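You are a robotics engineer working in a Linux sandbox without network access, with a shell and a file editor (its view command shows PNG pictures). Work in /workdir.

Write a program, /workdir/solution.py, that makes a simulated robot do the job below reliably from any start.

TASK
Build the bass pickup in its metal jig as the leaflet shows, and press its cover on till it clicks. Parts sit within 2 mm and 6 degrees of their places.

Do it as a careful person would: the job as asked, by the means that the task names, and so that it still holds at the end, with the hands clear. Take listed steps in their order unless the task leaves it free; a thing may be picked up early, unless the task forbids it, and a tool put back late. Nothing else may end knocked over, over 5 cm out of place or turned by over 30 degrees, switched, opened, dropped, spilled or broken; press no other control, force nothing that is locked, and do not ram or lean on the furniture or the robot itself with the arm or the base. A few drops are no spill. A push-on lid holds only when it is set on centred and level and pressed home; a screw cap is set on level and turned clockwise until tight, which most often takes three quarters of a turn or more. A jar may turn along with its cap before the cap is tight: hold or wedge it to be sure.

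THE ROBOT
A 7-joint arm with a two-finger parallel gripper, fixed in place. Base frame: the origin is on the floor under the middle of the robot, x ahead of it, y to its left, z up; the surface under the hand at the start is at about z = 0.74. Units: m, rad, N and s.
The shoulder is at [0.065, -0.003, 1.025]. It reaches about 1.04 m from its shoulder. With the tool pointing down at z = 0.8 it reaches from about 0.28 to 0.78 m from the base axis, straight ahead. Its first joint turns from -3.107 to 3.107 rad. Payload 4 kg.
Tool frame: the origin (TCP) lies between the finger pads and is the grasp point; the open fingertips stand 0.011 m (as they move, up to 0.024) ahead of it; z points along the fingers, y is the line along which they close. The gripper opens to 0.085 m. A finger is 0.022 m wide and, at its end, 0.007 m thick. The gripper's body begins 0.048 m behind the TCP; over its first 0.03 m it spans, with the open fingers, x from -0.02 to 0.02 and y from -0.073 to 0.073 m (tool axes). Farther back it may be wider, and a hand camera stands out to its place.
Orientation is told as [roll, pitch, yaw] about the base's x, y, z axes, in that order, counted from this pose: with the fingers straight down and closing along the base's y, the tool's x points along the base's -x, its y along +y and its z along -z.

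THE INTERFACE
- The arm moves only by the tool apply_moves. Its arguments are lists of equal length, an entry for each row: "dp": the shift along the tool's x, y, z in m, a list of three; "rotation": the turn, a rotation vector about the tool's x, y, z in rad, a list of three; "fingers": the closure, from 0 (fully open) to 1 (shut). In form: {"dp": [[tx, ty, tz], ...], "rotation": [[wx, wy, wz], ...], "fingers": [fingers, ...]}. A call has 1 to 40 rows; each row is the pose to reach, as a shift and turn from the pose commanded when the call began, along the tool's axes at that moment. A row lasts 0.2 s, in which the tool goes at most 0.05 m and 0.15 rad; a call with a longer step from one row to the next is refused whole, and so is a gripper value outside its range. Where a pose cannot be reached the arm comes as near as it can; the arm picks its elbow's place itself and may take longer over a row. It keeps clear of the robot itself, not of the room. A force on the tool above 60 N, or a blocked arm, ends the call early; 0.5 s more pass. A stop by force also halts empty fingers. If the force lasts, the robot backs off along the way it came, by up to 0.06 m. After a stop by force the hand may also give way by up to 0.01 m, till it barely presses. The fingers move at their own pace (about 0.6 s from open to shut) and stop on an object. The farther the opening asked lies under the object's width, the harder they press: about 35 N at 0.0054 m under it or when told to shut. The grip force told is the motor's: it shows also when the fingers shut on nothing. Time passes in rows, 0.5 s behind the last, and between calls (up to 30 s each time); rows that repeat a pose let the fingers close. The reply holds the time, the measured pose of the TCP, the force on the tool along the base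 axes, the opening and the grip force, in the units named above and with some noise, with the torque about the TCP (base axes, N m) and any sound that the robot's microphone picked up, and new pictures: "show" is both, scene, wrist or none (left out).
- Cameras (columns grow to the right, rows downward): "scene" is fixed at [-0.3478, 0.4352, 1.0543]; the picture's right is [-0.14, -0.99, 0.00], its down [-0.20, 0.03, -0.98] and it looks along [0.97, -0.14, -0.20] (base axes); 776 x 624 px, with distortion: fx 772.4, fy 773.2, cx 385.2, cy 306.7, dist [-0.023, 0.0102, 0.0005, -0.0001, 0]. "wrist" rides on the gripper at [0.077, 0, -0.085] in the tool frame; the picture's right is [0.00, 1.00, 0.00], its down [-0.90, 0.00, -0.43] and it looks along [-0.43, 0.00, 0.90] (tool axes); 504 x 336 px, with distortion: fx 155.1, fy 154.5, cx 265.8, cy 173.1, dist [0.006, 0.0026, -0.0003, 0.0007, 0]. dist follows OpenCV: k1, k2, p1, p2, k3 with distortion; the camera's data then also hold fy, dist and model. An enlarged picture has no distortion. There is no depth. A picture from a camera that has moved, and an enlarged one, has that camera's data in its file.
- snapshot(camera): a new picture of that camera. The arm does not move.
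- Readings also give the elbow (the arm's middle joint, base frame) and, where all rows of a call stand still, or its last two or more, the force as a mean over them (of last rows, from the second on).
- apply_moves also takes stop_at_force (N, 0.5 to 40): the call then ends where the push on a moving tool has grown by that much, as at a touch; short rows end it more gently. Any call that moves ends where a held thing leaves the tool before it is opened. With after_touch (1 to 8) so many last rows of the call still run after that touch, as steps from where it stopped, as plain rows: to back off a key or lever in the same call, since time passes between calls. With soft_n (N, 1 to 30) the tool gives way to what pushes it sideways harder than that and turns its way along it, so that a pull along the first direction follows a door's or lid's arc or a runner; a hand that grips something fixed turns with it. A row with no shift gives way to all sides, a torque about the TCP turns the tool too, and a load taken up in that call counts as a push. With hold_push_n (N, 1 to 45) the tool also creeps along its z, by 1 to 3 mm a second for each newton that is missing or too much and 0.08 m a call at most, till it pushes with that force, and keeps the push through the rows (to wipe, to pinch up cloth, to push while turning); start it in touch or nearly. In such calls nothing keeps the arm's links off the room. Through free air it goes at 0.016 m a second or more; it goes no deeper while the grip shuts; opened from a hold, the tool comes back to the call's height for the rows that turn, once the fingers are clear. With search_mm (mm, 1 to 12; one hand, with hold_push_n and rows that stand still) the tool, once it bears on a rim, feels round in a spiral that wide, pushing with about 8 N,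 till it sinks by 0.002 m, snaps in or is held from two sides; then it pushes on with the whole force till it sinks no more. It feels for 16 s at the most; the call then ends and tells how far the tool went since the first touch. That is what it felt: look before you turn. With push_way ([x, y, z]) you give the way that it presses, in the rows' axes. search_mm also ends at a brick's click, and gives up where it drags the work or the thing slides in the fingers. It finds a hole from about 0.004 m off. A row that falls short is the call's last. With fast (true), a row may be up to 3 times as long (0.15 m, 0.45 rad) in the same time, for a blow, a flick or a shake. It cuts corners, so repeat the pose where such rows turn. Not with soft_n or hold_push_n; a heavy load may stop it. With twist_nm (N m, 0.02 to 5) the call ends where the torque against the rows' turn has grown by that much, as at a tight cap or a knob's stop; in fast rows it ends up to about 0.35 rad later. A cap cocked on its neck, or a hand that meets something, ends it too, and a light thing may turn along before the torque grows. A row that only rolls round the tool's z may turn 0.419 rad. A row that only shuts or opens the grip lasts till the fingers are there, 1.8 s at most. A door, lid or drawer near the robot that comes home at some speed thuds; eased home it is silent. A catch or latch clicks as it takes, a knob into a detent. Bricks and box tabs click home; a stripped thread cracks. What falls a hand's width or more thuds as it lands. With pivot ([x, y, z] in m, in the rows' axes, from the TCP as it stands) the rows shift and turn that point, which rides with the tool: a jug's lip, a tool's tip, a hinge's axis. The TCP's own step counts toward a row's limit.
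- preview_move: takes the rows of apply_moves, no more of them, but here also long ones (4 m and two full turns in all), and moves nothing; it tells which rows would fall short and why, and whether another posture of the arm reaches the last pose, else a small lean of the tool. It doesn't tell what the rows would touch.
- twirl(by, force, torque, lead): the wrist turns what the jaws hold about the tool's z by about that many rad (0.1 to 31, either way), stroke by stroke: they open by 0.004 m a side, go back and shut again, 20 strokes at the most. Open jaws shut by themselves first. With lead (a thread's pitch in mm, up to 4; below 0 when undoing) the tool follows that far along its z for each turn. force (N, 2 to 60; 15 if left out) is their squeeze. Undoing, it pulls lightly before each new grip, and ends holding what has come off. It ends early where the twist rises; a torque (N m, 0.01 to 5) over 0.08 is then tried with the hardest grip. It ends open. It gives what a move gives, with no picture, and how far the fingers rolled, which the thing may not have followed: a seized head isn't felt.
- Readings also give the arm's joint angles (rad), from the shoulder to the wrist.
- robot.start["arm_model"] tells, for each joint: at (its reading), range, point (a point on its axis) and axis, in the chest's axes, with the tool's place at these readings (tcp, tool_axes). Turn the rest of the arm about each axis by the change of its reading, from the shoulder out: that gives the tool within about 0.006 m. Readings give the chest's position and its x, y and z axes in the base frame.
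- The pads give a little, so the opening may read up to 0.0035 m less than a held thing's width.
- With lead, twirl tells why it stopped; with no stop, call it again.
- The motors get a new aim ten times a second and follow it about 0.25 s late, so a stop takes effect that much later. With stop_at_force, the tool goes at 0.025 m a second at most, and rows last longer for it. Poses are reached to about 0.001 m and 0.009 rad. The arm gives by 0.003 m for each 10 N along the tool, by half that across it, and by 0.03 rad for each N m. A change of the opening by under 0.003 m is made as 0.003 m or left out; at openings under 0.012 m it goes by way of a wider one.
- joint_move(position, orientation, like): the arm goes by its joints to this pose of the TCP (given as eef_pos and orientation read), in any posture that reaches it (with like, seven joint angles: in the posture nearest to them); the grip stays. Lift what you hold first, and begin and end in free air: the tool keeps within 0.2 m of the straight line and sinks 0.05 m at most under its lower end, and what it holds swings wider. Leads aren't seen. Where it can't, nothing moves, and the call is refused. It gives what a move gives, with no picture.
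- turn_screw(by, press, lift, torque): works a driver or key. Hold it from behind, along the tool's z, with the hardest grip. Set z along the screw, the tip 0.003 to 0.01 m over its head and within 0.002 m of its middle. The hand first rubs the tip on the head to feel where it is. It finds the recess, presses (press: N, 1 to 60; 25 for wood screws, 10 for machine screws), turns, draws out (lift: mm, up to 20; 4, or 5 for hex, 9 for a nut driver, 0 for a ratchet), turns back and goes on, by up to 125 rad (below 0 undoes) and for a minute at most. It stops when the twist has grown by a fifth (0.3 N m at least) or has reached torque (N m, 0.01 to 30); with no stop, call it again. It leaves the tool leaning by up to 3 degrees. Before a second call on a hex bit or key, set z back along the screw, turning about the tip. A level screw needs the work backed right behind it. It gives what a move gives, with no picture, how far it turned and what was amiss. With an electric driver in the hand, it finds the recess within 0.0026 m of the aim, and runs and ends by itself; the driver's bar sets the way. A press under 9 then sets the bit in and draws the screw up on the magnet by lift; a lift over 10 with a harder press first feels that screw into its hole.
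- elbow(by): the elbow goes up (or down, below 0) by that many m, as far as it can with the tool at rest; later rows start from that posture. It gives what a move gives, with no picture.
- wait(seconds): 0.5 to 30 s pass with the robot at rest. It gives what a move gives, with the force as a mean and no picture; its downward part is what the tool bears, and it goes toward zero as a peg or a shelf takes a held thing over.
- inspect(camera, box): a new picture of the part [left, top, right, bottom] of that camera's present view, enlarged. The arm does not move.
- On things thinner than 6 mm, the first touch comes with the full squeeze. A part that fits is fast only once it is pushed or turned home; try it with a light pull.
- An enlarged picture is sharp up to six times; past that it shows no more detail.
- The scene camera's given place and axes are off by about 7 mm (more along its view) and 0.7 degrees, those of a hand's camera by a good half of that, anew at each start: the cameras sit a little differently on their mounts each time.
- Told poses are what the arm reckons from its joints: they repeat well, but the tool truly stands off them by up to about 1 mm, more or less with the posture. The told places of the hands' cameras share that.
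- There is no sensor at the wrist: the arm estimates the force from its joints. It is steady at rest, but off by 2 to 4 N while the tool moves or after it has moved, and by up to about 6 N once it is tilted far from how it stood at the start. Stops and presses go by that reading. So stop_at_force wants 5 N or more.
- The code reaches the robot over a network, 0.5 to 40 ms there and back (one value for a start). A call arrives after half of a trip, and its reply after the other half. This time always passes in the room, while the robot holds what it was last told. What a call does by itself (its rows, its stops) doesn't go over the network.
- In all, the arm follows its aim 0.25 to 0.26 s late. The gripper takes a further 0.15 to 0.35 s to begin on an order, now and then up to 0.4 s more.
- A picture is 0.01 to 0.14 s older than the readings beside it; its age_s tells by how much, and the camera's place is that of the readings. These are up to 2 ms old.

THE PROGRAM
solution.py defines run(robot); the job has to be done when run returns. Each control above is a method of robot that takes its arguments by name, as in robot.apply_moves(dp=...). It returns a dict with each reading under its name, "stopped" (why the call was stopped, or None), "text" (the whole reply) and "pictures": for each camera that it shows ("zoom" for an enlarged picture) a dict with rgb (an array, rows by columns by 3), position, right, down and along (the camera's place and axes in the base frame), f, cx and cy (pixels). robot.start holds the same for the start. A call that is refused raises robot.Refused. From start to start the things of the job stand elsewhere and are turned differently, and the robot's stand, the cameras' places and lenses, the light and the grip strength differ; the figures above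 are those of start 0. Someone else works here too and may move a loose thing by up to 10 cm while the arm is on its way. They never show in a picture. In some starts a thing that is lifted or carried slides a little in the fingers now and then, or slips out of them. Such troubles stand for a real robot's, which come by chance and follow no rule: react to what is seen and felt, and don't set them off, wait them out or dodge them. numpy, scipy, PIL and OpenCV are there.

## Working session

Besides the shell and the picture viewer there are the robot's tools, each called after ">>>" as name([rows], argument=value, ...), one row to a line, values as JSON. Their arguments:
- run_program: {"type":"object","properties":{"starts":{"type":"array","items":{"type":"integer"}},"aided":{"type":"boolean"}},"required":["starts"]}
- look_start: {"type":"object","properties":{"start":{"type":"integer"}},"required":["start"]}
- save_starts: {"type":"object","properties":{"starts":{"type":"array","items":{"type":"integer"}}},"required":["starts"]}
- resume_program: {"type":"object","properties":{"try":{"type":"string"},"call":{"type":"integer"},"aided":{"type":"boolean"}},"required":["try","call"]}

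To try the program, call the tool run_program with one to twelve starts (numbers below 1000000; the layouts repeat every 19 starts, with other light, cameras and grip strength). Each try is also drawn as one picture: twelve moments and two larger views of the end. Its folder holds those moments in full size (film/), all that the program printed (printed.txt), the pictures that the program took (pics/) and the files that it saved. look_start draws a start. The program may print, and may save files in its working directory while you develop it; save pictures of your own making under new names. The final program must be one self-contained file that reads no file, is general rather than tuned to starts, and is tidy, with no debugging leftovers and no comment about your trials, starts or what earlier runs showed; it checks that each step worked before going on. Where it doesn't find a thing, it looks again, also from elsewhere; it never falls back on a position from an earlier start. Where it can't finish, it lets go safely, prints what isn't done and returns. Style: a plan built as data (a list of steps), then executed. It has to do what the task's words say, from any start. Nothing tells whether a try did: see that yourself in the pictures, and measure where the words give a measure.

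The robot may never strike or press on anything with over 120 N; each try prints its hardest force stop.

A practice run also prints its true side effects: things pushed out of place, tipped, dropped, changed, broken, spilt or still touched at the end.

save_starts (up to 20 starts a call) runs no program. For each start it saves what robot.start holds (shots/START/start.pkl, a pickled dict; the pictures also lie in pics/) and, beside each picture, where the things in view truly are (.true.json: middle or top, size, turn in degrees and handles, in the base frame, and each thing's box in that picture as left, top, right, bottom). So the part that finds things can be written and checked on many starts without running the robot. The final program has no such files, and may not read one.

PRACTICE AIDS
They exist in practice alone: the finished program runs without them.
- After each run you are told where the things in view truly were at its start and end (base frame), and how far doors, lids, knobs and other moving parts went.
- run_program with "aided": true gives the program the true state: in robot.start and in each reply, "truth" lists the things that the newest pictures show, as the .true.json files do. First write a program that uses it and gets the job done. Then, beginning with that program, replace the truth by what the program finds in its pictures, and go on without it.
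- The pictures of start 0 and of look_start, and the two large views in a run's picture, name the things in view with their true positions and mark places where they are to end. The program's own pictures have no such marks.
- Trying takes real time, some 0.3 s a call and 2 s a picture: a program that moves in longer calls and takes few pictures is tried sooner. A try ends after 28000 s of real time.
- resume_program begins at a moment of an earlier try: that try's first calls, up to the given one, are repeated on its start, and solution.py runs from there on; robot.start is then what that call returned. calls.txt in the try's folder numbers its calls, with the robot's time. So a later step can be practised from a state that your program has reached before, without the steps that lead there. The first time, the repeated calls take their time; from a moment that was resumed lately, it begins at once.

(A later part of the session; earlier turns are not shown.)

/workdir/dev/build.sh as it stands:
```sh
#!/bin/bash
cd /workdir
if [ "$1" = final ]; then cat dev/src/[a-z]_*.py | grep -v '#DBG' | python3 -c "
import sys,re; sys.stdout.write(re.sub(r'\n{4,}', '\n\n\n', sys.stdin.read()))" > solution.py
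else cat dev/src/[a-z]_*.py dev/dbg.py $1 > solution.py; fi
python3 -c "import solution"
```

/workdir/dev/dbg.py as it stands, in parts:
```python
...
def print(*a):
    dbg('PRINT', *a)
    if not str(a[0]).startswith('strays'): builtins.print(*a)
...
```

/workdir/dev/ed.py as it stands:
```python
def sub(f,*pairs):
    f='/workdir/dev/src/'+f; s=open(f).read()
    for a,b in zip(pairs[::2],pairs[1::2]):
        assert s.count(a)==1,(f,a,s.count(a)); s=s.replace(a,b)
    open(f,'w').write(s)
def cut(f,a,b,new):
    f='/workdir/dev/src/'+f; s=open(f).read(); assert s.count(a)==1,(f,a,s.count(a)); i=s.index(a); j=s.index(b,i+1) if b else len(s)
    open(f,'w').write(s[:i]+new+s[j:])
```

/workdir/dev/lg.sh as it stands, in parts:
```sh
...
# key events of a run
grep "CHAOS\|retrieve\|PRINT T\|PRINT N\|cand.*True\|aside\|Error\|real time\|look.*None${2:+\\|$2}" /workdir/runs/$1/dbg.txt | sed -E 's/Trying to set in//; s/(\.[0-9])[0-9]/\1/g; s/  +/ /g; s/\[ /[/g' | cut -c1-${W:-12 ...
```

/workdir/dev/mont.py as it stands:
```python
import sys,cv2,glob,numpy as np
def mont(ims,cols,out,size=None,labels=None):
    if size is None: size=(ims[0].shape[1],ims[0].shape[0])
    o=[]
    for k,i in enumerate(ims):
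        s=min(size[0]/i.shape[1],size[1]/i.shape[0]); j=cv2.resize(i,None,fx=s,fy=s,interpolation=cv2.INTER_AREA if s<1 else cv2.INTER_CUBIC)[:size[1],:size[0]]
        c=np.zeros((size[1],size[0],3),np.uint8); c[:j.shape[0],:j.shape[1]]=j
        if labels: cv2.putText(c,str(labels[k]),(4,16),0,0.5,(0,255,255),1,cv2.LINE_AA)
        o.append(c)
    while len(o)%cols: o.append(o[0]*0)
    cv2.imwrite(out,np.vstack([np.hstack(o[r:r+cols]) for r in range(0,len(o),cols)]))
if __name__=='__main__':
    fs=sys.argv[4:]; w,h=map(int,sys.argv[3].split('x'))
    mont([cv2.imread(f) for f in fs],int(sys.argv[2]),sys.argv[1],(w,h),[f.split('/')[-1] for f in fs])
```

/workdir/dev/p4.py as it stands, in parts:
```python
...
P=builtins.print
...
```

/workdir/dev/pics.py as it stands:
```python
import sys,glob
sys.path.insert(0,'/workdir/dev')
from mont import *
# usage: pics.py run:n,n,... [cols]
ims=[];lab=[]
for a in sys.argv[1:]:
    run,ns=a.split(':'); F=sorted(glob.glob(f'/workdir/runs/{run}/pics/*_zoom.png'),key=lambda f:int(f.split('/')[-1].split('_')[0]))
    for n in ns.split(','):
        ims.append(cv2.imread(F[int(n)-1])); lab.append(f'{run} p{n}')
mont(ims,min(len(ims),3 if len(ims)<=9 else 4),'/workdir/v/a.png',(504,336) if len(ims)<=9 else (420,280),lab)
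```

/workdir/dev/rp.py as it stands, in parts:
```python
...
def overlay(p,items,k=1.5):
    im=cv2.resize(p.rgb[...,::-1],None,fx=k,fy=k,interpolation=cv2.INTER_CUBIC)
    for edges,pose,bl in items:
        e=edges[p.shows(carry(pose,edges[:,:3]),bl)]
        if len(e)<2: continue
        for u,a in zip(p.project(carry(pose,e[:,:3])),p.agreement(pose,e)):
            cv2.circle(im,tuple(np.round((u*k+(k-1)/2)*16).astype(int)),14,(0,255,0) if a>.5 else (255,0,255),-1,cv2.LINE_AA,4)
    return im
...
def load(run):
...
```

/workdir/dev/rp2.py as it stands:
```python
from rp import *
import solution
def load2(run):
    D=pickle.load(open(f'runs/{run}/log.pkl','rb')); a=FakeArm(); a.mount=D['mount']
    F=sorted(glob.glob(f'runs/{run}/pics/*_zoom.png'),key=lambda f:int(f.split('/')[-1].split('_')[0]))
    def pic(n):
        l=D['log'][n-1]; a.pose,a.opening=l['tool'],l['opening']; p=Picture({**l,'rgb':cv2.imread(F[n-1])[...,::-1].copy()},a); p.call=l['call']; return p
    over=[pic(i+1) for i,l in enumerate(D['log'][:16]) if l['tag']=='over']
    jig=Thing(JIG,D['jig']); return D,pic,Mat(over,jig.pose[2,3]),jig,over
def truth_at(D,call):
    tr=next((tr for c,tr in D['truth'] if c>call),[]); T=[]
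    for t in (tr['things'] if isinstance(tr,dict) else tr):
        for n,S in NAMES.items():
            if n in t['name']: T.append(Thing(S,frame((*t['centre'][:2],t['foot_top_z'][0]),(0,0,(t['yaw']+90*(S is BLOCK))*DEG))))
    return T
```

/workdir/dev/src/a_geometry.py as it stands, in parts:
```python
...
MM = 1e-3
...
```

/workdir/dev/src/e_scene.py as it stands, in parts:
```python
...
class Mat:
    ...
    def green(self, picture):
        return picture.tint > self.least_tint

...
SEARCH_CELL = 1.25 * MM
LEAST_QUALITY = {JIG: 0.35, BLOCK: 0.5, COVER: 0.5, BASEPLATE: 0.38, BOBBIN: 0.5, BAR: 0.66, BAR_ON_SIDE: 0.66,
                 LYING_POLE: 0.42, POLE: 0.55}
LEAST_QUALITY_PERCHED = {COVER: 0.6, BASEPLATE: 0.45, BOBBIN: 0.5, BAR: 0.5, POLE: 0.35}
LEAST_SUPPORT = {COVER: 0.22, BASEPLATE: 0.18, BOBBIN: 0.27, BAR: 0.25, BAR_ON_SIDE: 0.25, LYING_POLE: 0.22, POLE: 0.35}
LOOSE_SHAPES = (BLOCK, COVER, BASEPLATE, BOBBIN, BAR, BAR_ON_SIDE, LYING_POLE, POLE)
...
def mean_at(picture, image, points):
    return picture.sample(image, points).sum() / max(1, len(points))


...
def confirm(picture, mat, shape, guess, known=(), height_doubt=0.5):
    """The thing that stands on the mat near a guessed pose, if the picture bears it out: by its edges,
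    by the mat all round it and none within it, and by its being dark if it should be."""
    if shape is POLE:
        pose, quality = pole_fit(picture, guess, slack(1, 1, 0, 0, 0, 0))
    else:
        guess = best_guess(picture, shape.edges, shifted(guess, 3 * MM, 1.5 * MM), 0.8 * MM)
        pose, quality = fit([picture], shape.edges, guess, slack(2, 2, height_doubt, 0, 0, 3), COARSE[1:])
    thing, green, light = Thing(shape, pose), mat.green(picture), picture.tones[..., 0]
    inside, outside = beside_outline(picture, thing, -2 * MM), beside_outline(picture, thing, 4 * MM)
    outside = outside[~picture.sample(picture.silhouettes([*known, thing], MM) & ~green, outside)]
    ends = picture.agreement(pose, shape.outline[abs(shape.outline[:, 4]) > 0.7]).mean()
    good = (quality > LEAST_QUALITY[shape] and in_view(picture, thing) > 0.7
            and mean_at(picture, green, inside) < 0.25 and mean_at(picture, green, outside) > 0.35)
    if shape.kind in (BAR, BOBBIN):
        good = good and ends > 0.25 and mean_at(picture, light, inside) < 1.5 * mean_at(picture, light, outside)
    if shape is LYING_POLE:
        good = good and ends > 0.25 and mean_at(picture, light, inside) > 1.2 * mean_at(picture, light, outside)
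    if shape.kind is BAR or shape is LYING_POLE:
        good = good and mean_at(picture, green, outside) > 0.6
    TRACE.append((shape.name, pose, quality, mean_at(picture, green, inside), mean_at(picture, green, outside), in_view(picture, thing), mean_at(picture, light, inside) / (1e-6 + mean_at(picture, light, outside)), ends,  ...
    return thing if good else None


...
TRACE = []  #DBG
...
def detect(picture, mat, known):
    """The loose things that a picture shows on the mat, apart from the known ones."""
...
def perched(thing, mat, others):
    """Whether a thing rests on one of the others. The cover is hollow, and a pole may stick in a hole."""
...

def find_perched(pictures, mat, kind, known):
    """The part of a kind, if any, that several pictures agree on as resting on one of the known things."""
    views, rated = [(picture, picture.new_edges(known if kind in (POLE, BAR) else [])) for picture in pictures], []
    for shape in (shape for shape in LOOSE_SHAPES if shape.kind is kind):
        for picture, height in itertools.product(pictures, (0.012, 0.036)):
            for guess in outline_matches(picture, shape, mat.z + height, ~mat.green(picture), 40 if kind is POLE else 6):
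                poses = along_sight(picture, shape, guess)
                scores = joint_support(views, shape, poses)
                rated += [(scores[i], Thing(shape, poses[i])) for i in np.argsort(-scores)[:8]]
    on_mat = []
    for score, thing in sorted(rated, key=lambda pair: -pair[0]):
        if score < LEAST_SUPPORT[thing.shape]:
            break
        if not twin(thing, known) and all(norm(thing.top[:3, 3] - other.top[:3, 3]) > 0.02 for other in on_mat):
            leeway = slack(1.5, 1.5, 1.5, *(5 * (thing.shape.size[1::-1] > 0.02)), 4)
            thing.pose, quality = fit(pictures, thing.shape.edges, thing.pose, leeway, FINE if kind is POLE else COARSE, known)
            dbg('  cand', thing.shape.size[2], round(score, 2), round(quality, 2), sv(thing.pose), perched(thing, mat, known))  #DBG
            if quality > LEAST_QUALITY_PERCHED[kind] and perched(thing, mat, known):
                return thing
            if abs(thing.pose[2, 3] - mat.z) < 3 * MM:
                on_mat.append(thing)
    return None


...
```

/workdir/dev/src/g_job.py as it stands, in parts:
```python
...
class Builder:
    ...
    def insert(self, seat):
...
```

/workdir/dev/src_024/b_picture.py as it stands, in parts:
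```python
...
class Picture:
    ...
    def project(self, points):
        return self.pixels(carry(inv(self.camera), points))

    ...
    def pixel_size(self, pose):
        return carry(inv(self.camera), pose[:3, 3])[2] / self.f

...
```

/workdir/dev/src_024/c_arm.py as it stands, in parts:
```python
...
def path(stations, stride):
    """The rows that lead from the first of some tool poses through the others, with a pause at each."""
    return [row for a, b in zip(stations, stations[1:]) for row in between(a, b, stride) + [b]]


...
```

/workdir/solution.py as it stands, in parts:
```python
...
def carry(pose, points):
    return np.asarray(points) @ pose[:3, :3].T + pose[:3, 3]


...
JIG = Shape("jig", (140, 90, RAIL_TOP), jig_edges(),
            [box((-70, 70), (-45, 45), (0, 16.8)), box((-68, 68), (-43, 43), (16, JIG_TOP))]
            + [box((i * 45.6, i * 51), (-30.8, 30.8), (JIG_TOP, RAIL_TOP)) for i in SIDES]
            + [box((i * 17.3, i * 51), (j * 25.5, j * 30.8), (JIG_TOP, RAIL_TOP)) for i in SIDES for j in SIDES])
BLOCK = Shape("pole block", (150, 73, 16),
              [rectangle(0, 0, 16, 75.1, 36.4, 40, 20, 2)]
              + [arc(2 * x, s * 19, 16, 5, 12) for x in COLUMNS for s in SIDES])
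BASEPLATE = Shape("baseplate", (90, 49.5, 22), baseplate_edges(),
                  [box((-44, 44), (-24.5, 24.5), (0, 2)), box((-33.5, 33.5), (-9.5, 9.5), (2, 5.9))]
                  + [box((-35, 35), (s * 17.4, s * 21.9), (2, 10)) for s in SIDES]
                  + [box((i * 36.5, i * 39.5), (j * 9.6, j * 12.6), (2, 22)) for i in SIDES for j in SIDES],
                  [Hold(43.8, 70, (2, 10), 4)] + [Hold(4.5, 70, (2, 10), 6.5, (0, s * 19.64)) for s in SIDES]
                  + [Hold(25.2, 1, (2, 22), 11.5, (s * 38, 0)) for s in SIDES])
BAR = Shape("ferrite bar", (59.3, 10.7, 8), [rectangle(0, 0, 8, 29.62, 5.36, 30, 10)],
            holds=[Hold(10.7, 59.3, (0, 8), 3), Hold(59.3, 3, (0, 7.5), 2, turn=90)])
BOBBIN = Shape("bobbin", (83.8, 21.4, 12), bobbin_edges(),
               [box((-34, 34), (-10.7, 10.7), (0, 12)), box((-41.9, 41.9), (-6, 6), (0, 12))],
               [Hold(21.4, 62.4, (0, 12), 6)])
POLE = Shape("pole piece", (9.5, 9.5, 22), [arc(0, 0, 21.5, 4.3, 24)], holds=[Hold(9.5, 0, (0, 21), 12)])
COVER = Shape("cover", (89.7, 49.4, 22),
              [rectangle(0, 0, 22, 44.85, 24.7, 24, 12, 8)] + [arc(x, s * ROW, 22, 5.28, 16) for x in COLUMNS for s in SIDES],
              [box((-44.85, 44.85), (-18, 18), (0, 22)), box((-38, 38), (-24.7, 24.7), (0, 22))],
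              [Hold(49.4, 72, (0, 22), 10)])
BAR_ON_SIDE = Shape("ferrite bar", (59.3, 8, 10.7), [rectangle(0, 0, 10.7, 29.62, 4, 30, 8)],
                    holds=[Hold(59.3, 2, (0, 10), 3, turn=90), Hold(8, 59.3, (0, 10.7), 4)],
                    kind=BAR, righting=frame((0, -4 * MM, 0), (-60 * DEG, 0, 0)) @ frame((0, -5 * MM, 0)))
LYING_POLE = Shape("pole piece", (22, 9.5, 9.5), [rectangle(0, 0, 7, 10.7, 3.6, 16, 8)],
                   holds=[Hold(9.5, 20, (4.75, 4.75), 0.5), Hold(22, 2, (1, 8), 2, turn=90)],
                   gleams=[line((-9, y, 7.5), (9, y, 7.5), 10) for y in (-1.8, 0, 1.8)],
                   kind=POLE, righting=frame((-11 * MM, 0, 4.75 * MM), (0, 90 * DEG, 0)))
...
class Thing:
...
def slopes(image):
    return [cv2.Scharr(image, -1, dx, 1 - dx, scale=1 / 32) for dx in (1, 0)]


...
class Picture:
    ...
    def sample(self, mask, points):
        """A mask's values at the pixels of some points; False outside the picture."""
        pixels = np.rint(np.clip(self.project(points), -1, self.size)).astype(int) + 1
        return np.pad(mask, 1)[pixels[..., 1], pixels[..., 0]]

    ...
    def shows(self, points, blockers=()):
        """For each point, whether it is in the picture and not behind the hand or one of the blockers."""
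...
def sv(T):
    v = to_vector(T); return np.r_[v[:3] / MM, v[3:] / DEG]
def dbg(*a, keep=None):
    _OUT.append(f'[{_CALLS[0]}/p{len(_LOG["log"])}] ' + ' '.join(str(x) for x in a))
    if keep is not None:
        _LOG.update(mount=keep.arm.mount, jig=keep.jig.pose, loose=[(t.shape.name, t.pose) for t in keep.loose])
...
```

```bash
cd /workdir; F() { grep -v travel | sed -E 's/(\.[0-9])[0-9] /\1 /g; s/  +/ /g; s/\[ /[/g; s/Trying to set in//' | cut -c1-130; }; sed -n '/set in the cover/,$p' runs/025_start22/dbg.txt | F | head -42; echo; sed -n '/== set in the cover/,$p' runs/025_start36/dbg.txt | F | tail -n +8| head -48
```

```text
[331/p77] ===== set in the cover
[343/p86] PRINT  the cover: no cover is where the hand can take it.
[350/p89] cand 0.022 0.6 0.4 [701.1 316.2 742.3 1.9 -0.2 162.26] False
[350/p89] cand 0.022 0.2 0.1 [677.0 308.9 762.9 -1.8 12.7 160.14] False
[350/p89] cand 0.022 0.2 0.2 [725.5 322.6 734.2 -9.4 -42.0 156.24] False
[350/p89] cand 0.022 0.2 0.3 [721.0 314.8 735.1 6.2 -10.5 163.02] False
[350/p89] cand 0.022 0.2 0.3 [720.2 314.4 735.7 7.5 -9.0 163.08] False
[350/p89] cand 0.022 0.2 0.1 [677.1 308.9 762.9 -2.2 12.7 160.15] False
[350/p89] retrieve cover [571.2 255.1 739.6 0. 0. 45.05] None
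[356/p92] cand 0.022 0.3 0.6 [500.6 401.5 748.9 7.6 18.4 134.33] True
[356/p92] retrieve cover [503.8 405.6 739.5 0. 0. -44.84] [500.6 401.5 748.9 7.6 18.4 134.33]
[356/p92] pick [-0. -1.1 37.1 0. 179.8 6.28] cost 15.1 open 61 slant 12
[360/p92] shut 48.4 [0.1 1.6 -2.3] [-0.1 0.6 -0.3 -0.2 -0.0 0.29]
[361/p92] PRINT  the cover: the cover left the fingers.
[364/p92] ! None thud 
[369/p95] cand 0.022 0.4 0.4 [508. 376.5 764.1 -3.4 -5.6 143.35] True
[369/p95] cand 0.022 0.4 0.4 [508.0 376.5 764.0 -3.5 -5.7 143.32] True
[369/p95] cand 0.022 0.4 0.3 [509.1 377.8 763.4 -6.1 -10.6 142.79] True
[369/p95] cand 0.022 0.4 0.3 [510.0 377.0 763.4 -10.0 -9.0 143.22] True
[369/p95] cand 0.022 0.4 0.4 [507.5 376.0 763.9 -2.7 -3.5 143.47] True
[369/p95] cand 0.022 0.4 0.3 [508.9 378. 763.2 -5.4 -11.0 142.67] True
[369/p95] cand 0.022 0.4 0.3 [508.7 378.3 762.8 -4.2 -12.2 142.37] True
[369/p95] cand 0.022 0.3 0.3 [507.4 375.9 763.8 -2.6 -3.0 143.5 ] True
[369/p95] cand 0.022 0.3 0.3 [505.5 372.1 762.6 -0.1 13.3 142.08] True
[369/p95] cand 0.022 0.3 0.3 [506.6 374.2 763.4 -2.0 4.6 142.89] True
[369/p95] cand 0.022 0.3 0.3 [506.4 373.1 763.3 -2.5 7.9 142.83] True
[369/p95] cand 0.022 0.3 0.4 [507.6 375.9 763.8 -2.6 -3.4 143.5 ] True
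[369/p95] cand 0.022 0.3 0.4 [508.2 376.6 764.1 -4.1 -6.0 143.34] True
[369/p95] cand 0.022 0.3 0.3 [506.8 376.1 763.6 0.6 -3.5 143.4 ] True
[369/p95] cand 0.022 0.3 0.3 [509.2 377.4 763.7 -6.5 -9.6 143.03] True
[369/p95] cand 0.022 0.3 0.3 [507.1 374.9 763.1 -3.0 0.7 143.47] True
[369/p95] cand 0.022 0.3 0.2 [499.4 367.5 774.4 14.6 45.4 135.63] True
[369/p95] cand 0.022 0.3 0.2 [498.5 369.1 773.4 21.4 39.5 136.38] True
[369/p95] cand 0.022 0.3 0.2 [499.5 367.4 774.9 14.1 46.1 135.73] True
[369/p95] cand 0.022 0.3 0.2 [500.2 366.6 774.6 11.1 48.1 135.86] True
[369/p95] cand 0.022 0.3 0.2 [501.4 369.8 770.1 10.2 30.7 139.13] True
[369/p95] cand 0.022 0.3 0.4 [507.5 376. 763.9 -2.1 -3.3 143.45] True
[369/p95] cand 0.022 0.3 0.3 [501.6 372.2 766.6 12.6 18.1 141.78] True
[369/p95] cand 0.022 0.3 0.2 [502.3 370.1 768.1 8.5 26.2 140.28] True
[369/p95] cand 0.022 0.2 0.3 [523.5 367.1 762.3 -3.0 -13.1 142.04] True
[369/p95] cand 0.022 0.2 0.3 [522.5 365.3 763.3 -0.7 -5.7 143.33] True
[369/p95] cand 0.022 0.2 0.3 [523.5 367.2 762.3 -3.0 -13.2 142.04] True

[375/p85] held [-1.6 0.0 -1.5 -0.1 3.2 -0.08] 0.8
[375/p85] guide [0.6 -0.1 0.0 -0. 0. -0.04] 0.68
[375/p85] off [-2.3 0.4 28.0 0.0 3.2 -0.23]
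[377/p86] held [0.3 0.0 -0.2 0.0 -0.1 -0.01] 0.84
[377/p86] guide [0.6 -0.2 0.0 -0. 0. -0.11] 0.69
[377/p86] off [0.3 -0.2 21.5 -0.1 -0.0 0.08]
[378/p86] lower 16.5 short -0.2 [0.3 0.4 ] [2.4 -0.4 0.1] None
[379/p86] lower 0.0 short 0.9 [0.1 0.48] [1.1 -0.7 2.8] None
[382/p87] guide [0.5 -0.1 0.0 0. 0. -0.27] 0.59
[382/p87] seated [0.9 0.5 0.5 -0.1 -0.5 0.28] 0.81
[382/p87] ===== press the cover till it clicks
[385/p87] press 0 [0.3 0.5 -0.3 ] [0.3 0.2 2.4] []
[386/p87] press 2 [0.3 0.5 -0.2 ] [-0.5 -0.6 5.1] []
[387/p87] press 4 [0.3 0.7 -0.2 ] [-1.3 -1.3 8.1] []
[388/p87] press 6 [0.4 0.7 -0.1 ] [-1.6 -0.9 10.6] []
[389/p87] press 8 [0.3 0.6 -0. ] [-1.7 -0.3 12.9] []
[390/p87] press 10 [0.5 0.6 0.2 ] [-1.5 -1.5 15.4] []
[391/p87] press 12 [0.6 0.4 0.3 ] [-2.4 -2.3 18.6] []
[392/p87] press 14 [0.6 0.4 0.4 ] [-2.5 -1.7 20.9] []
[393/p87] press 16 [0.7 0.4 0.5 ] [-1.2 -1.3 22.9] []
[394/p87] press 18 [0.8 0.3 0.6 ] [-2.2 -2.1 25.9] []
[395/p87] press 20 [0.7 0.2 0.6 ] [-2.5 -1.8 28.5] []
[396/p87] press 22 [0.8 0.2 0.6 ] [-1.3 -1.5 30.8] []
[397/p87] press 24 [0.8 0.0 0.6 ] [-1.2 -0.7 32.7] []
[398/p87] press 26 [0.8 0.0 0.7 ] [-2.3 -1.7 36.2] []
[399/p87] press 28 [0.8 0.0 0.7 ] [-2.9 -2. 37.8] []
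[400/p87] press 30 [0.8 -0.0 0.7 ] [-2.4 -2.3 41.6] []
[402/p87] PRINT Trying to press the cover till it clicks: the cover has not clicked.
[411/p90] cand 0.022 0.5 0.8 [539.3 369.1 761.5 -0.6 0.6 135.15] True
[411/p90] retrieve cover [539.4 369.6 761.4 0. 0. -44.59] [539.3 369.1 761.5 -0.6 0.6 135.15]
[411/p90] pick [0. 0. 31.2 0. 180. -0. ] cost 0.0 open 61 slant 1
[415/p90] shut 49.3 [0.9 -0.8 0.3] [0.2 -0.3 -0.0 -0.0 -0.1 -0.16]
[418/p91] held [0.0 0.0 0.0 -0.1 0.0 -0.4 ] 0.83
[418/p91] guide [0.0 0.1 0. 0. 0. -0.07] 0.74
[418/p91] off [0.2 -0.4 29.1 -0.5 -0.1 -0.16]
[420/p92] held [0.0 -0.0 -0.0 -0.0 -0.0 -0.03] 0.86
[420/p92] guide [0.1 0.0 0.0 0. 0. -0.03] 0.73
[420/p92] off [-0.3 0.3 22.5 -0.0 0.0 -0.21]
[421/p92] lower 16.5 short -0.2 [0.0 -0.25] [0.7 -0.1 -0.3] None
[422/p92] lower 0.0 short 0.2 [-0.1 0.32] [2. -0.9 -0.5] None
[425/p93] guide [-0.0 0.1 -0.0 0. -0. -0.03] 0.57
[425/p93] seated [-0.0 0.0 -0.0 -0.0 -0.1 -0.23] 0.84
[428/p93] press 0 [-0.1 0.0 -0. ] [0.3 -1.6 1. ] []
[429/p93] press 2 [-0.4 0.0 0.1 ] [-0.5 -0.5 3.7] []
[430/p93] press 4 [-0.3 0.0 0.2 ] [-0.6 -1.4 6.6] []
[431/p93] press 6 [-0.4 0.1 0.3 ] [-1.5 -2.2 9.5] []
[432/p93] press 8 [-0.4 0.1 0.3 ] [-1.9 -1.9 12. ] []
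[433/p93] press 10 [-0.5 0.1 0.4 ] [-2.1 -1.6 14.6] []
```

```bash
cd /workdir; for f in runs/024_*/dbg.txt runs/025_start3*/dbg.txt; do echo "$(echo $f | cut -c6-16) $(grep -B1 '== press' $f | head -1 | cut -d']' -f2) | $(grep 'press 0 ' $f | tail -1| cut -d']' -f2) | $(grep '] press' $f | tail -1 | cut -d']' -f2-4)"; done | sed -E 's/(\.[0-9])[0-9] /\1 /g; s/  +/ /g; s/\[ /[/g' | grep seated; python3 dev/pics.py 025_start22:82,87,88,89,90,91; python3 - <<'E'
import sys; sys.path.insert(0,'/workdir/dev')
from p4 import *
D,pic,mat,jig,over=load2('025_start22')
for n in list(range(9,12))+[81,82,83,84,85,86,87,88,89]:
    p=pic(n); TRACE.clear(); detect(p,mat,[jig])
    for t in TRACE:
        if t[0]=='cover' and norm(t[1][:2,3]-[.703,.316])<.01: P(n,np.array(t[2:8]),t[8],round(p.pixel_size(t[1])/MM,2))
E
```

```text
024_start19 seated [0.5 0.0 -0.0 0.0 -0.3 -0.2 | press 0 [0.0 -0.0 -0.4 | press 20 [0.1 0.2 1.6 ] [-1.2 -2.3 21.8] ['snap'
024_start20 seated [0.1 0.3 0.1 -0.0 -0.0 0.2 | press 0 [-0.1 0.1 -0.1 | press 20 [0.0 0.1 1.3 ] [-0.9 -1.7 22.6] ['snap'
024_start21 seated [-0.1 -0.4 0.0 -0.1 -0.2 0.1 | press 0 [0.3 -0.0 0. | press 20 [0.1 0.4 1.3 ] [-1.2 -3. 22.1] ['snap'
024_start24 seated [0.5 0.1 -0.0 -0.1 -0.1 -0.0 | press 0 [-0.1 -0.0 -0.2 | press 20 [-0.0 -0.2 1.4 ] [-1. -0.7 21.5] ['snap'
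024_start26 seated [0.1 -0.2 0.1 -0.2 -0.1 -0.0 | press 0 [-0.4 -0.1 -0.1 | press 16 [-0.3 0.5 1.5 ] [-2.7 -2. 24.3] ['snap'
024_start31 seated [0.3 -0.3 0. -0.1 -0.1 0.0 | press 0 [0.1 0.1 0.2 | press 18 [0.4 0.3 1.6 ] [-1.2 -1.2 22.3] ['snap'
024_start32 seated [0.0 -0.2 -0.0 -0.1 -0.0 0.0 | press 0 [-0.0 -0. -0.2 | press 18 [0.2 0.2 1.3 ] [-1.2 -2.5 21. ] ['snap'
024_start34 seated [0.1 0.2 0.1 -0.1 -0.3 -0.0 | press 0 [0.4 -0.3 0.1 | press 16 [0.2 -0.2 1.5 ] [-2.7 -1.4 23.6] ['snap'
025_start35 seated [0.1 0.2 0.3 0.1 -0.0 -0.1 | press 0 [-0.0 -0.1 0.2 | press 18 [0.3 -0.1 1.4 ] [-2.1 -0.4 19.7] ['snap'
025_start36 seated [0.9 0.5 0.5 -0.1 -0.5 0.2 | press 0 [-0.1 0.0 -0. | press 18 [-0.4 -0.2 1.3 ] [-2.3 -1.1 22.5] ['snap'
9 [0.53 0.   0.58 1.   1.57 0.51] True 2.31
10 [0.46 0.   1.   0.44 1.79 0.43] False 0.69
83 [0.49 0.   1.   0.53 1.74 0.25] False 0.69
84 [0.45 0.   1.   1.   1.82 0.42] False 0.91
84 [0.23 0.19 1.   1.   1.6  0.06] False 0.9
86 [0.45 0.   1.   1.   1.8  0.47] False 0.91
86 [0.23 0.18 1.   1.   1.61 0.08] False 0.91
87 [0.51 0.   1.   1.   1.71 0.49] True 0.95
89 [0.47 0.   1.   0.93 1.75 0.46] False 0.79
89 [0.27 0.03 0.67 1.   1.14 0.41] False 0.78
89 [0.22 0.11 0.67 0.82 1.28 0.  ] False 0.77
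```

View /workdir/v/a.png

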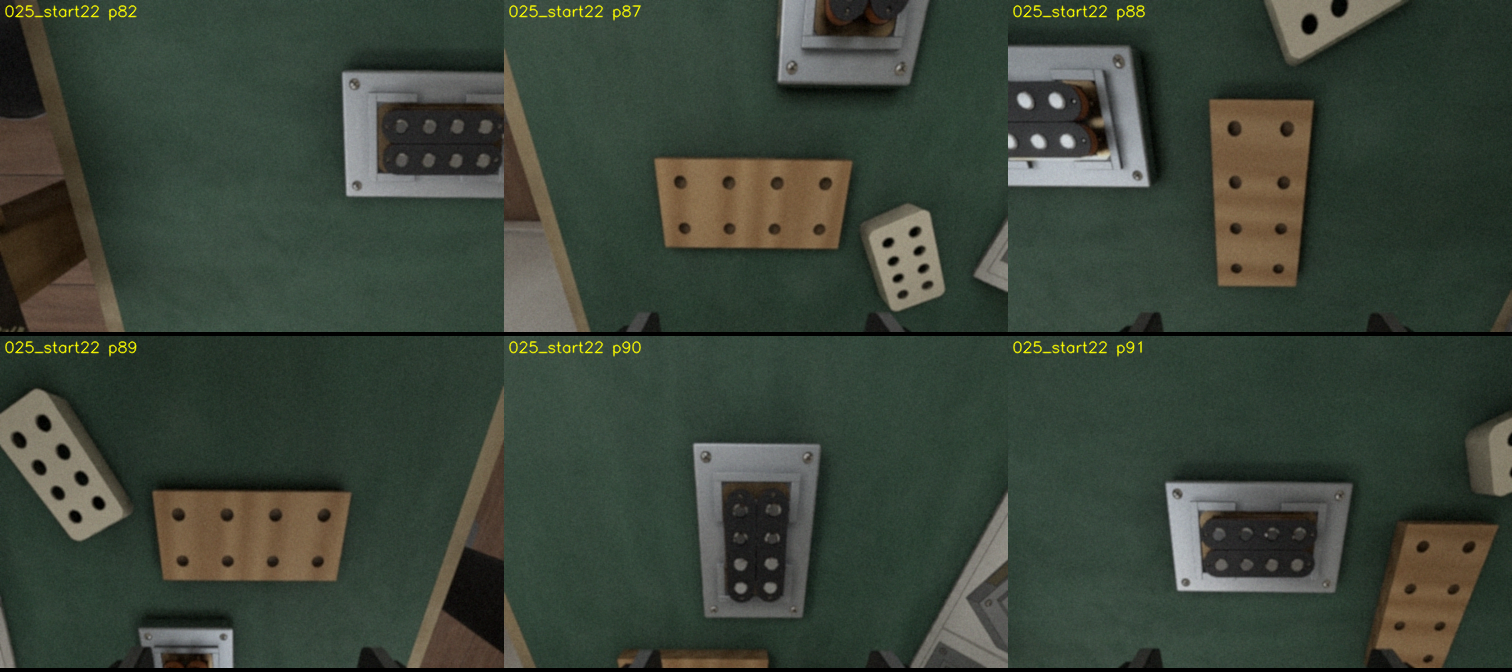

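```bash
cd /workdir; cat dev/rp.py | head -30; cat > dev/w1.py <<'E'
# true/false candidates in survey tiles
from p4 import *
import solution as S
for k in S.LEAST_QUALITY: pass
def blur_of(p):
    g=np.hypot(*[norm(s,axis=2) for s in p.slopes]); t=cv2.GaussianBlur(p.tones,(0,0),1.5); g2=np.hypot(*[norm(s,axis=2) for s in slopes(t)])
    m=g2>np.percentile(g2,99.3); return np.median(g[m]/g2[m])
out=[]
for run in sys.argv[2:]:
    try: D,pic,mat,jig,over=load2(run)
    except Exception as e: continue
    tr={}
    for c,x in D['truth']:
        if c>46: break
        for t in (x['things'] if isinstance(x,dict) else x): tr[(t['name'],round(t['centre'][0],2),round(t['centre'][1],2))]=t
    tr=list(tr.values())
    idx=[i+1 for i,l in enumerate(D['log'][:16]) if l['tag']=='zoom']
    for n in idx:
        p=pic(n); TRACE.clear(); detect(p,mat,[jig]); b=blur_of(p)
        for t in TRACE:
            key={'pole block':'block','ferrite bar':'ferrite','pole piece':'steel pole','pole in hole':'xx'}.get(t[0],t[0])
            d=min([norm(t[1][:2,3]-x['centre'][:2]) for x in tr if key in x['name']]+[1])
            out.append((run,n,t[0],t[-1],d,b,p.pixel_size(t[1]),*t[2:8],t[9] if len(t)>9 else 0))
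pickle.dump(out,open(f'/tmp/w1_{sys.argv[1]}.pkl','wb'))
E
sed -i 's/ends, good))  #DBG/ends, good, shape.size[2]))  #DBG/' dev/src/e_scene.py; sed -i 's/out.append((run,n,t\[0\],t\[-1\]/out.append((run,n,t[0],t[8]/' dev/w1.py; dev/build.sh; R=$(cd runs; ls -d 02[1345]_*); echo $R | wc -w; A=$(echo $R | tr ' ' '\n' | sed -n '1~2p'); B=$(echo $R | tr ' ' '\n' | sed -n '2~2p'); (OMP_NUM_THREADS=1 python3 dev/w1.py a $A & OMP_NUM_THREADS=1 python3 dev/w1.py b $B; wait) 2>&1 | tail -5
```

```text
import json,glob,pickle,sys,time
sys.path[:0]=['/workdir','/workdir/dev']
from solution import *
from mont import mont
np.set_printoptions(precision=2,suppress=True,linewidth=200)
def sv(T):
    v=to_vector(T); return np.r_[v[:3]/MM,v[3:]/DEG]
class FakeArm: pass
def shot(f):
    d=json.load(open(f[:-4]+'.json')); d['rgb']=cv2.imread(f)[...,::-1].copy(); return d
def overlay(p,items,k=1.5):
    im=cv2.resize(p.rgb[...,::-1],None,fx=k,fy=k,interpolation=cv2.INTER_CUBIC)
    for edges,pose,bl in items:
        e=edges[p.shows(carry(pose,edges[:,:3]),bl)]
        if len(e)<2: continue
        for u,a in zip(p.project(carry(pose,e[:,:3])),p.agreement(pose,e)):
            cv2.circle(im,tuple(np.round((u*k+(k-1)/2)*16).astype(int)),14,(0,255,0) if a>.5 else (255,0,255),-1,cv2.LINE_AA,4)
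    return im
NAMES={'baseplate':BASEPLATE,'ferrite':BAR,'bobbin':BOBBIN,'steel pole':POLE,'cover':COVER,'block':BLOCK}
def load(run):
    D=pickle.load(open(f'runs/{run}/log.pkl','rb')); a=FakeArm(); a.mount=D['mount']; P=[]
    for l,f in zip(D['log'],sorted(glob.glob(f'runs/{run}/pics/*_zoom.png'))):
        a.pose,a.opening=l['tool'],l['opening']; p=Picture({**l,'rgb':cv2.imread(f)[...,::-1].copy()},a); p.tag=l['tag']; P.append(p)
    T=[]
    for t in D.get('truth',[]):
        for n,S in NAMES.items():
            if n in t['name']:
                th=Thing(S,frame((*t['centre'][:2],.74),(0,0,(t['yaw']+90*(S is BLOCK))*DEG)))
                if not any(o.shape is S and apart(o.pose,th.pose)<.004 for o in T): T.append(th)
    return D,P,T
22
```

```bash
cd /workdir; cat > dev/w2.py <<'E'
import pickle,numpy as np,collections
np.set_printoptions(precision=2,suppress=True,linewidth=200)
R=pickle.load(open('/tmp/w1_a.pkl','rb'))+pickle.load(open('/tmp/w1_b.pkl','rb'))
B=collections.defaultdict(list)
for r in R: B[r[0]].append(r[5])
print({k[4:]:round(float(np.median(v)),2) for k,v in B.items()})
G=collections.defaultdict(list)
for run,n,name,good,d,b,px,q,gi,go,iv,li,ends,h in R:
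    ok=iv>.7 and gi<.25 and go>.35
    if name in('ferrite bar','bobbin'): ok=ok and ends>.25 and li<1.5
    if name=='pole piece' and h<.01: ok=ok and ends>.25 and li>1.2
    if name=='ferrite bar' or (name=='pole piece' and h<.01): ok=ok and go>.6
    if ok and px<.0013: G[name,round(h*1e3,1)].append((d<.004,q,np.median(B[run]),px,li))
for k,v in G.items():
    v=np.array(v); T=v[v[:,0]>0]; F=v[v[:,0]==0]
    print(k,'true',len(T),np.sort(T[:,1])[:7],'blurry med',np.median(T[T[:,2]<1.45,1]).round(2) if (T[:,2]<1.45).any() else None,'| false',len(F),np.sort(F[:,1])[::-1][:7], 'li',np.percentile(T[:,4],[0,100]) if len(T) else '')
E
python3 dev/w2.py
```

```text
{'start10': 1.61, 'start4': 1.48, 'start12': 1.4, 'start14': 1.49, 'start6': 1.5, 'start20': 1.48, 'start24': 1.41, 'start31': 1.4, 'start34': 1.45, 'start36': 1.58, 'start35': 1.55, 'start3': 1.55, 'start9': 1.58, 'start13': 1.37, 'start19': 1.53, 'start21': 1.43, 'start26': 1.5, 'start32': 1.39, 'start22': 1.37}
('cover', np.float64(22.0)) true 47 [0.43 0.44 0.44 0.45 0.46 0.47 0.5 ] blurry med 0.51 | false 243 [0.32 0.32 0.31 0.3  0.3  0.3  0.3 ] li [1.62 1.94]
('baseplate', np.float64(22.0)) true 40 [0.46 0.48 0.49 0.49 0.5  0.51 0.54] blurry med 0.61 | false 286 [0.4  0.37 0.37 0.37 0.36 0.36 0.36] li [0.92 1.61]
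('ferrite bar', np.float64(10.7)) true 1 [0.52] blurry med 0.52 | false 40 [0.9  0.9  0.68 0.5  0.5  0.5  0.5 ] li [1.16 1.16]
('pole piece', np.float64(22.0)) true 465 [0.53 0.53 0.54 0.55 0.56 0.56 0.56] blurry med 0.8 | false 327 [0.48 0.46 0.45 0.45 0.44 0.44 0.42] li [1.15 1.98]
('bobbin', np.float64(12.0)) true 92 [0.5  0.51 0.51 0.51 0.53 0.53 0.57] blurry med 0.69 | false 23 [0.37 0.29 0.28 0.26 0.26 0.25 0.25] li [0.85 1.19]
('pole block', np.float64(16.0)) true 44 [0.82 0.82 0.82 0.82 0.83 0.84 0.84] blurry med 0.87 | false 24 [0.42 0.42 0.42 0.41 0.41 0.39 0.38] li [1.52 1.61]
('ferrite bar', np.float64(8.0)) true 53 [0.75 0.75 0.79 0.79 0.79 0.79 0.79] blurry med 0.81 | false 16 [0.69 0.58 0.55 0.54 0.53 0.51 0.49] li [1.04 1.21]
('pole piece', np.float64(9.5)) true 0 [] blurry med None | false 10 [0.64 0.61 0.55 0.53 0.49 0.49 0.47] li 
```

```bash
cd /workdir; cat > dev/w3.py <<'E'
from p4 import *
R=pickle.load(open('/tmp/w1_a.pkl','rb'))+pickle.load(open('/tmp/w1_b.pkl','rb'))
ims=[];lab=[]
for run,n in sorted({(r[0],r[1]) for r in R if r[3] and r[4]>.004})[:24]:
    D,pic,mat,jig,over=load2(run); p=pic(n); 
    tr=[t for c,x in D['truth'] if c<47 for t in (x['things'] if isinstance(x,dict) else x)]
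    for t in detect(p,mat,[jig]):
        key={'pole block':'block','ferrite bar':'ferrite','pole piece':'steel pole'}.get(t.shape.name,t.shape.name)
        if min([norm(t.pose[:2,3]-x['centre'][:2]) for x in tr if key in x['name']]+[1])>.004:
            im=overlay(p,[(t.shape.edges,t.pose,[])],2); u=np.clip(2*p.project(t.middle).astype(int),[110,80],[898,592]); ims.append(im[u[1]-80:u[1]+80,u[0]-110:u[0]+110]); lab.append(f'{run[2:3]}s{run[9:]} {n} {t.shape.name[:4]}{t.shape.size[2]*1e3:.0f} {p.pixel_size(t.pose)*1e3:.1f}')
mont(ims,6,'/workdir/v/a.png',(220,160),lab); P(len(ims))
E
python3 dev/w3.py
```

```text
14
```

View /workdir/v/a.png

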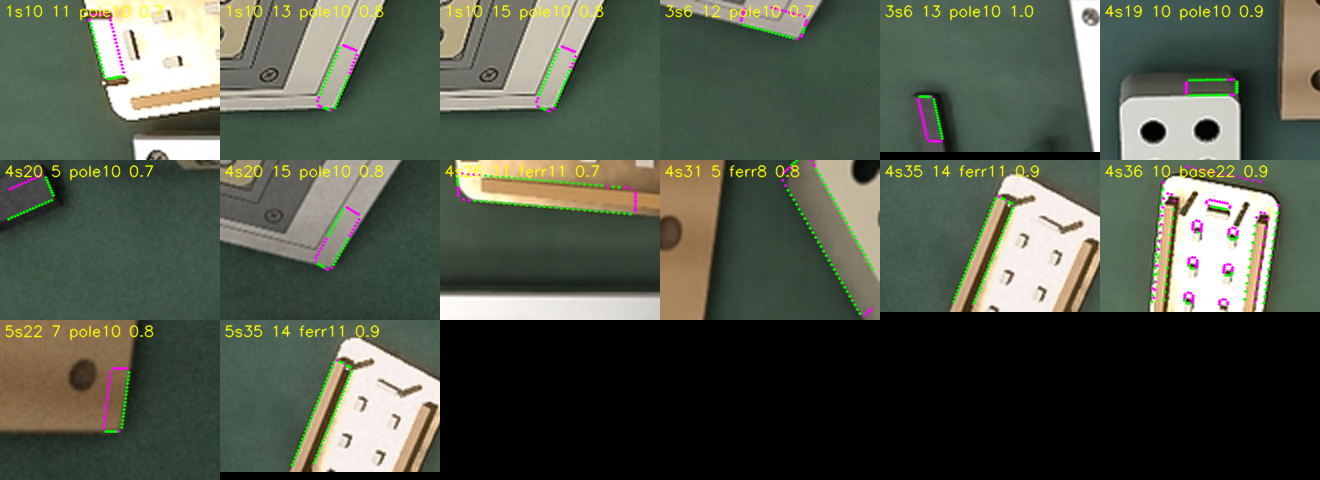

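```bash
cd /workdir; cat > dev/w4.py <<'E'
from p4 import *
R=pickle.load(open('/tmp/w1_a.pkl','rb'))+pickle.load(open('/tmp/w1_b.pkl','rb'))
P('false',[(r[2][:4],round(float(r[9]),2),round(float(r[10]),2)) for r in R if r[3] and r[4]>.004])
P('true bar go',np.sort([r[9] for r in R if r[3] and r[4]<.004 and r[2]=='ferrite bar'])[:10])
O=[]
for run in ('021_start3','021_start9','023_start6','023_start14'):
    D,pic,mat,jig,over=load2(run); L=D['log']
    for i in [i for i,l in enumerate(L) if 'things' in l][:36]:
        tr=next((x for c,x in D['truth'] if c>L[i]['call']),[]); tr=[t for t in (tr['things'] if isinstance(tr,dict) else tr) if 'steel' in t['name'] and t['tilt']>60 and t['centre'][2]<.747]
        if not tr: continue
        p=pic(i+1); TRACE.clear(); detect(p,mat,[jig])
        for x in tr:
            c=[t for t in TRACE if t[0]=='pole piece' and t[-1]<.01 and norm(t[1][:2,3]-x['centre'][:2])<.004]
            if c: t=max(c,key=lambda t:t[2]); O.append(np.array(t[2:8]))
O=np.array(O); P(len(O)); P(np.sort(O,0)[:6].T)
E
python3 dev/w4.py
```

```text
false [('pole', 0.67, 1.0), ('pole', 0.63, 1.0), ('pole', 0.65, 1.0), ('pole', 0.83, 0.83), ('pole', 1.0, 1.0), ('pole', 1.0, 0.71), ('pole', 0.62, 1.0), ('ferr', 0.63, 0.86), ('base', 0.93, 0.7), ('ferr', 1.0, 0.8), ('pole', 0.62, 1.0), ('ferr', 0.61, 1.0), ('ferr', 0.94, 0.82), ('pole', 0.75, 1.0)]
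true bar go [0.92 0.94 1.   1.   1.   1.   1.   1.   1.   1.  ]
65
[[0.46 0.48 0.54 0.56 0.56 0.58]
 [0.   0.   0.   0.   0.   0.  ]
 [1.   1.   1.   1.   1.   1.  ]
 [0.48 0.5  0.6  0.62 0.73 1.  ]
 [1.17 1.22 1.38 1.38 1.42 1.43]
 [0.24 0.32 0.36 0.36 0.38 0.38]]
```

```bash
cd /workdir; python3 - <<'E'
import sys; sys.path.insert(0,'dev')
from ed import *
cut('e_scene.py',"LEAST_QUALITY = {","LEAST_SUPPORT","""LEAST_QUALITY = {JIG: 0.35, BLOCK: 0.55, COVER: 0.37, BASEPLATE: 0.41, BOBBIN: 0.42, BAR: 0.68, BAR_ON_SIDE: 0.68,
                 LYING_POLE: 0.42, POLE: 0.52}
LEAST_QUALITY_PERCHED = {COVER: 0.38, BASEPLATE: 0.4, BOBBIN: 0.42, BAR: 0.5, POLE: 0.35}
""")
sub('e_scene.py',"mean_at(picture, green, outside) > 0.6\n","mean_at(picture, green, outside) > 0.78\n",
"            if quality > LEAST_QUALITY_PERCHED[kind] and perched(thing, mat, known):\n",
"            if quality > LEAST_QUALITY_PERCHED[kind] and perched(thing, mat, known) and right_tone(pictures, mat, thing):\n",
"def find_perched(",'''def right_tone(pictures, mat, thing):
    """Whether a thing's spine is as light or as dark, against the mat, as it should be."""
    spine = carry(thing.pose, thing.shape.outline[:, :3] * [0.8, 0, 1])
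    tone = np.median([picture.sample(picture.tones[..., 0], spine[picture.shows(spine)]).sum() / max(1, picture.shows(spine).sum())
                      / np.median(picture.tones[mat.green(picture), 0]) for picture in pictures])
    dbg('  tone', round(tone, 2))  #DBG
    return tone > 1.4 if thing.shape is COVER else tone < 1.4 or thing.shape.kind in (BASEPLATE, POLE)


def find_perched(''')
sub('e_scene.py',"""    tone = np.median([picture.sample(picture.tones[..., 0], spine[picture.shows(spine)]).sum() / max(1, picture.shows(spine).sum())
                      / np.median(picture.tones[mat.green(picture), 0]) for picture in pictures])""",
"""    tone = np.median([mean_at(p, p.tones[..., 0], spine[p.shows(spine)]) / np.median(p.tones[mat.green(p), 0]) for p in pictures])""")
E
dev/build.sh; cat > dev/w5.py <<'E'
from p4 import *
import solution as S
SH={s.name:s for s in (JIG,)+LOOSE_SHAPES[::-1] if s is s.kind}
for a in sys.argv[1:]:
    run,n,kind=a.split(':'); n=int(n); D,pic,mat,jig,over=load2(run); L=D['log'][n-1]
    known=[Thing(LYING_POLE if f and 'pole' in nm else BAR_ON_SIDE if f else SH[nm],p) for nm,f,p in L['things']]
    S._OUT.clear(); t=find_perched([pic(n-2),pic(n-1),pic(n)],mat,getattr(S,kind),known)
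    P(a,t and sv(t.pose),[o.split()[-1] for o in S._OUT if 'tone' in o][:6])
E
python3 dev/w5.py 025_start22:92:COVER 023_start6:123:COVER 023_start4:105:COVER 023_start14:148:COVER 025_start36:90:COVER & python3 dev/w5.py 023_start14:88:BOBBIN 023_start12:53:BAR 023_start6:37:BAR; wait
```

```text
023_start14:88:BOBBIN [323.32 504.32 766.18 -20.05   5.41 117.83] ['0.8']
023_start12:53:BAR [473.67 436.2  762.62  -4.89   2.01 134.13] ['1.0']
023_start6:37:BAR [420.76 345.71 761.62   3.27  -1.41 136.1 ] ['0.98']
025_start22:92:COVER None ['0.83', '0.83', '0.83', '0.83', '0.83', '0.84']
023_start6:123:COVER None ['0.83', '0.82', '0.84']
023_start4:105:COVER None ['0.84', '0.84', '0.85', '0.84', '0.85', '0.84']
023_start14:148:COVER [381.06 453.01 775.38   7.95 -30.43 149.07] ['1.49']
025_start36:90:COVER [539.34 369.19 761.55  -0.62   0.66 135.15] ['1.53']
```

```bash
cd /workdir; sed -i 's/return tone > 1.4 if thing.shape is COVER else tone < 1.4 or/return tone > 1.2 if thing.shape is COVER else tone < 1.3 or/' dev/src/e_scene.py; dev/build.sh; for s in 35 36; do grep -A3 "\] push" runs/025_start$s/dbg.txt | grep "push\|look" | sed -E 's/(\.[0-9])[0-9]/\1/g; s/  +/ /g; s/\[ /[/g' | cut -c1-110; done | head -14; cp -r dev/src dev/src_026
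```

```text
[47/p25] push [-0. -39. 25.7 -127.2 -127.2 -0. ] [-10.6 38.5]
[55/p26] look baseplate [327.2 647. 740.4 0. -0. 15.4 ] [-1.6 -3.7]
[71/p30] push [0. -22. 25.7 -180. 0. -0. ] [-17.7 35.8]
[79/p31] look ferrite bar [252.3 505.8 739.6 -0. 0. 26.3] None
[116/p37] push [-56. -0. 25.7 180. -0. 0. ] [20.4 34.3]
[124/p38] look bobbin [383.2 363.0 740.2 0. -0. 59.2] None
[156/p47] push [58. 0. 25.7 127.2 -127.2 -0. ] [-39.9 -1.2]
[164/p48] look bobbin [232.5 589.2 739.7 0. -0. 1.7] [3.5 -0.7]
[47/p25] push [0. -39. 25.7 127.2 127.2 0. ] [-21.1 33.9]
[55/p26] look baseplate [353.0 342.6 739.9 -0. 0. 31.8] [-1.9 -3.4]
[83/p31] push [-0. 20. 25.7 127.2 -127.2 -0. ] [27.3 29.1]
[92/p32] look ferrite bar [327.2 376.6 739.1 -0. -0. 136.7] [0.3 3.3 ]
[111/p36] push [0. 17.8 28.4 -110.4 110.4 29.5] [21.2 -33.8]
[119/p37] look bobbin [455.2 223.2 739.1 0. 0. 47.7] [-0.7 -0.4]
```

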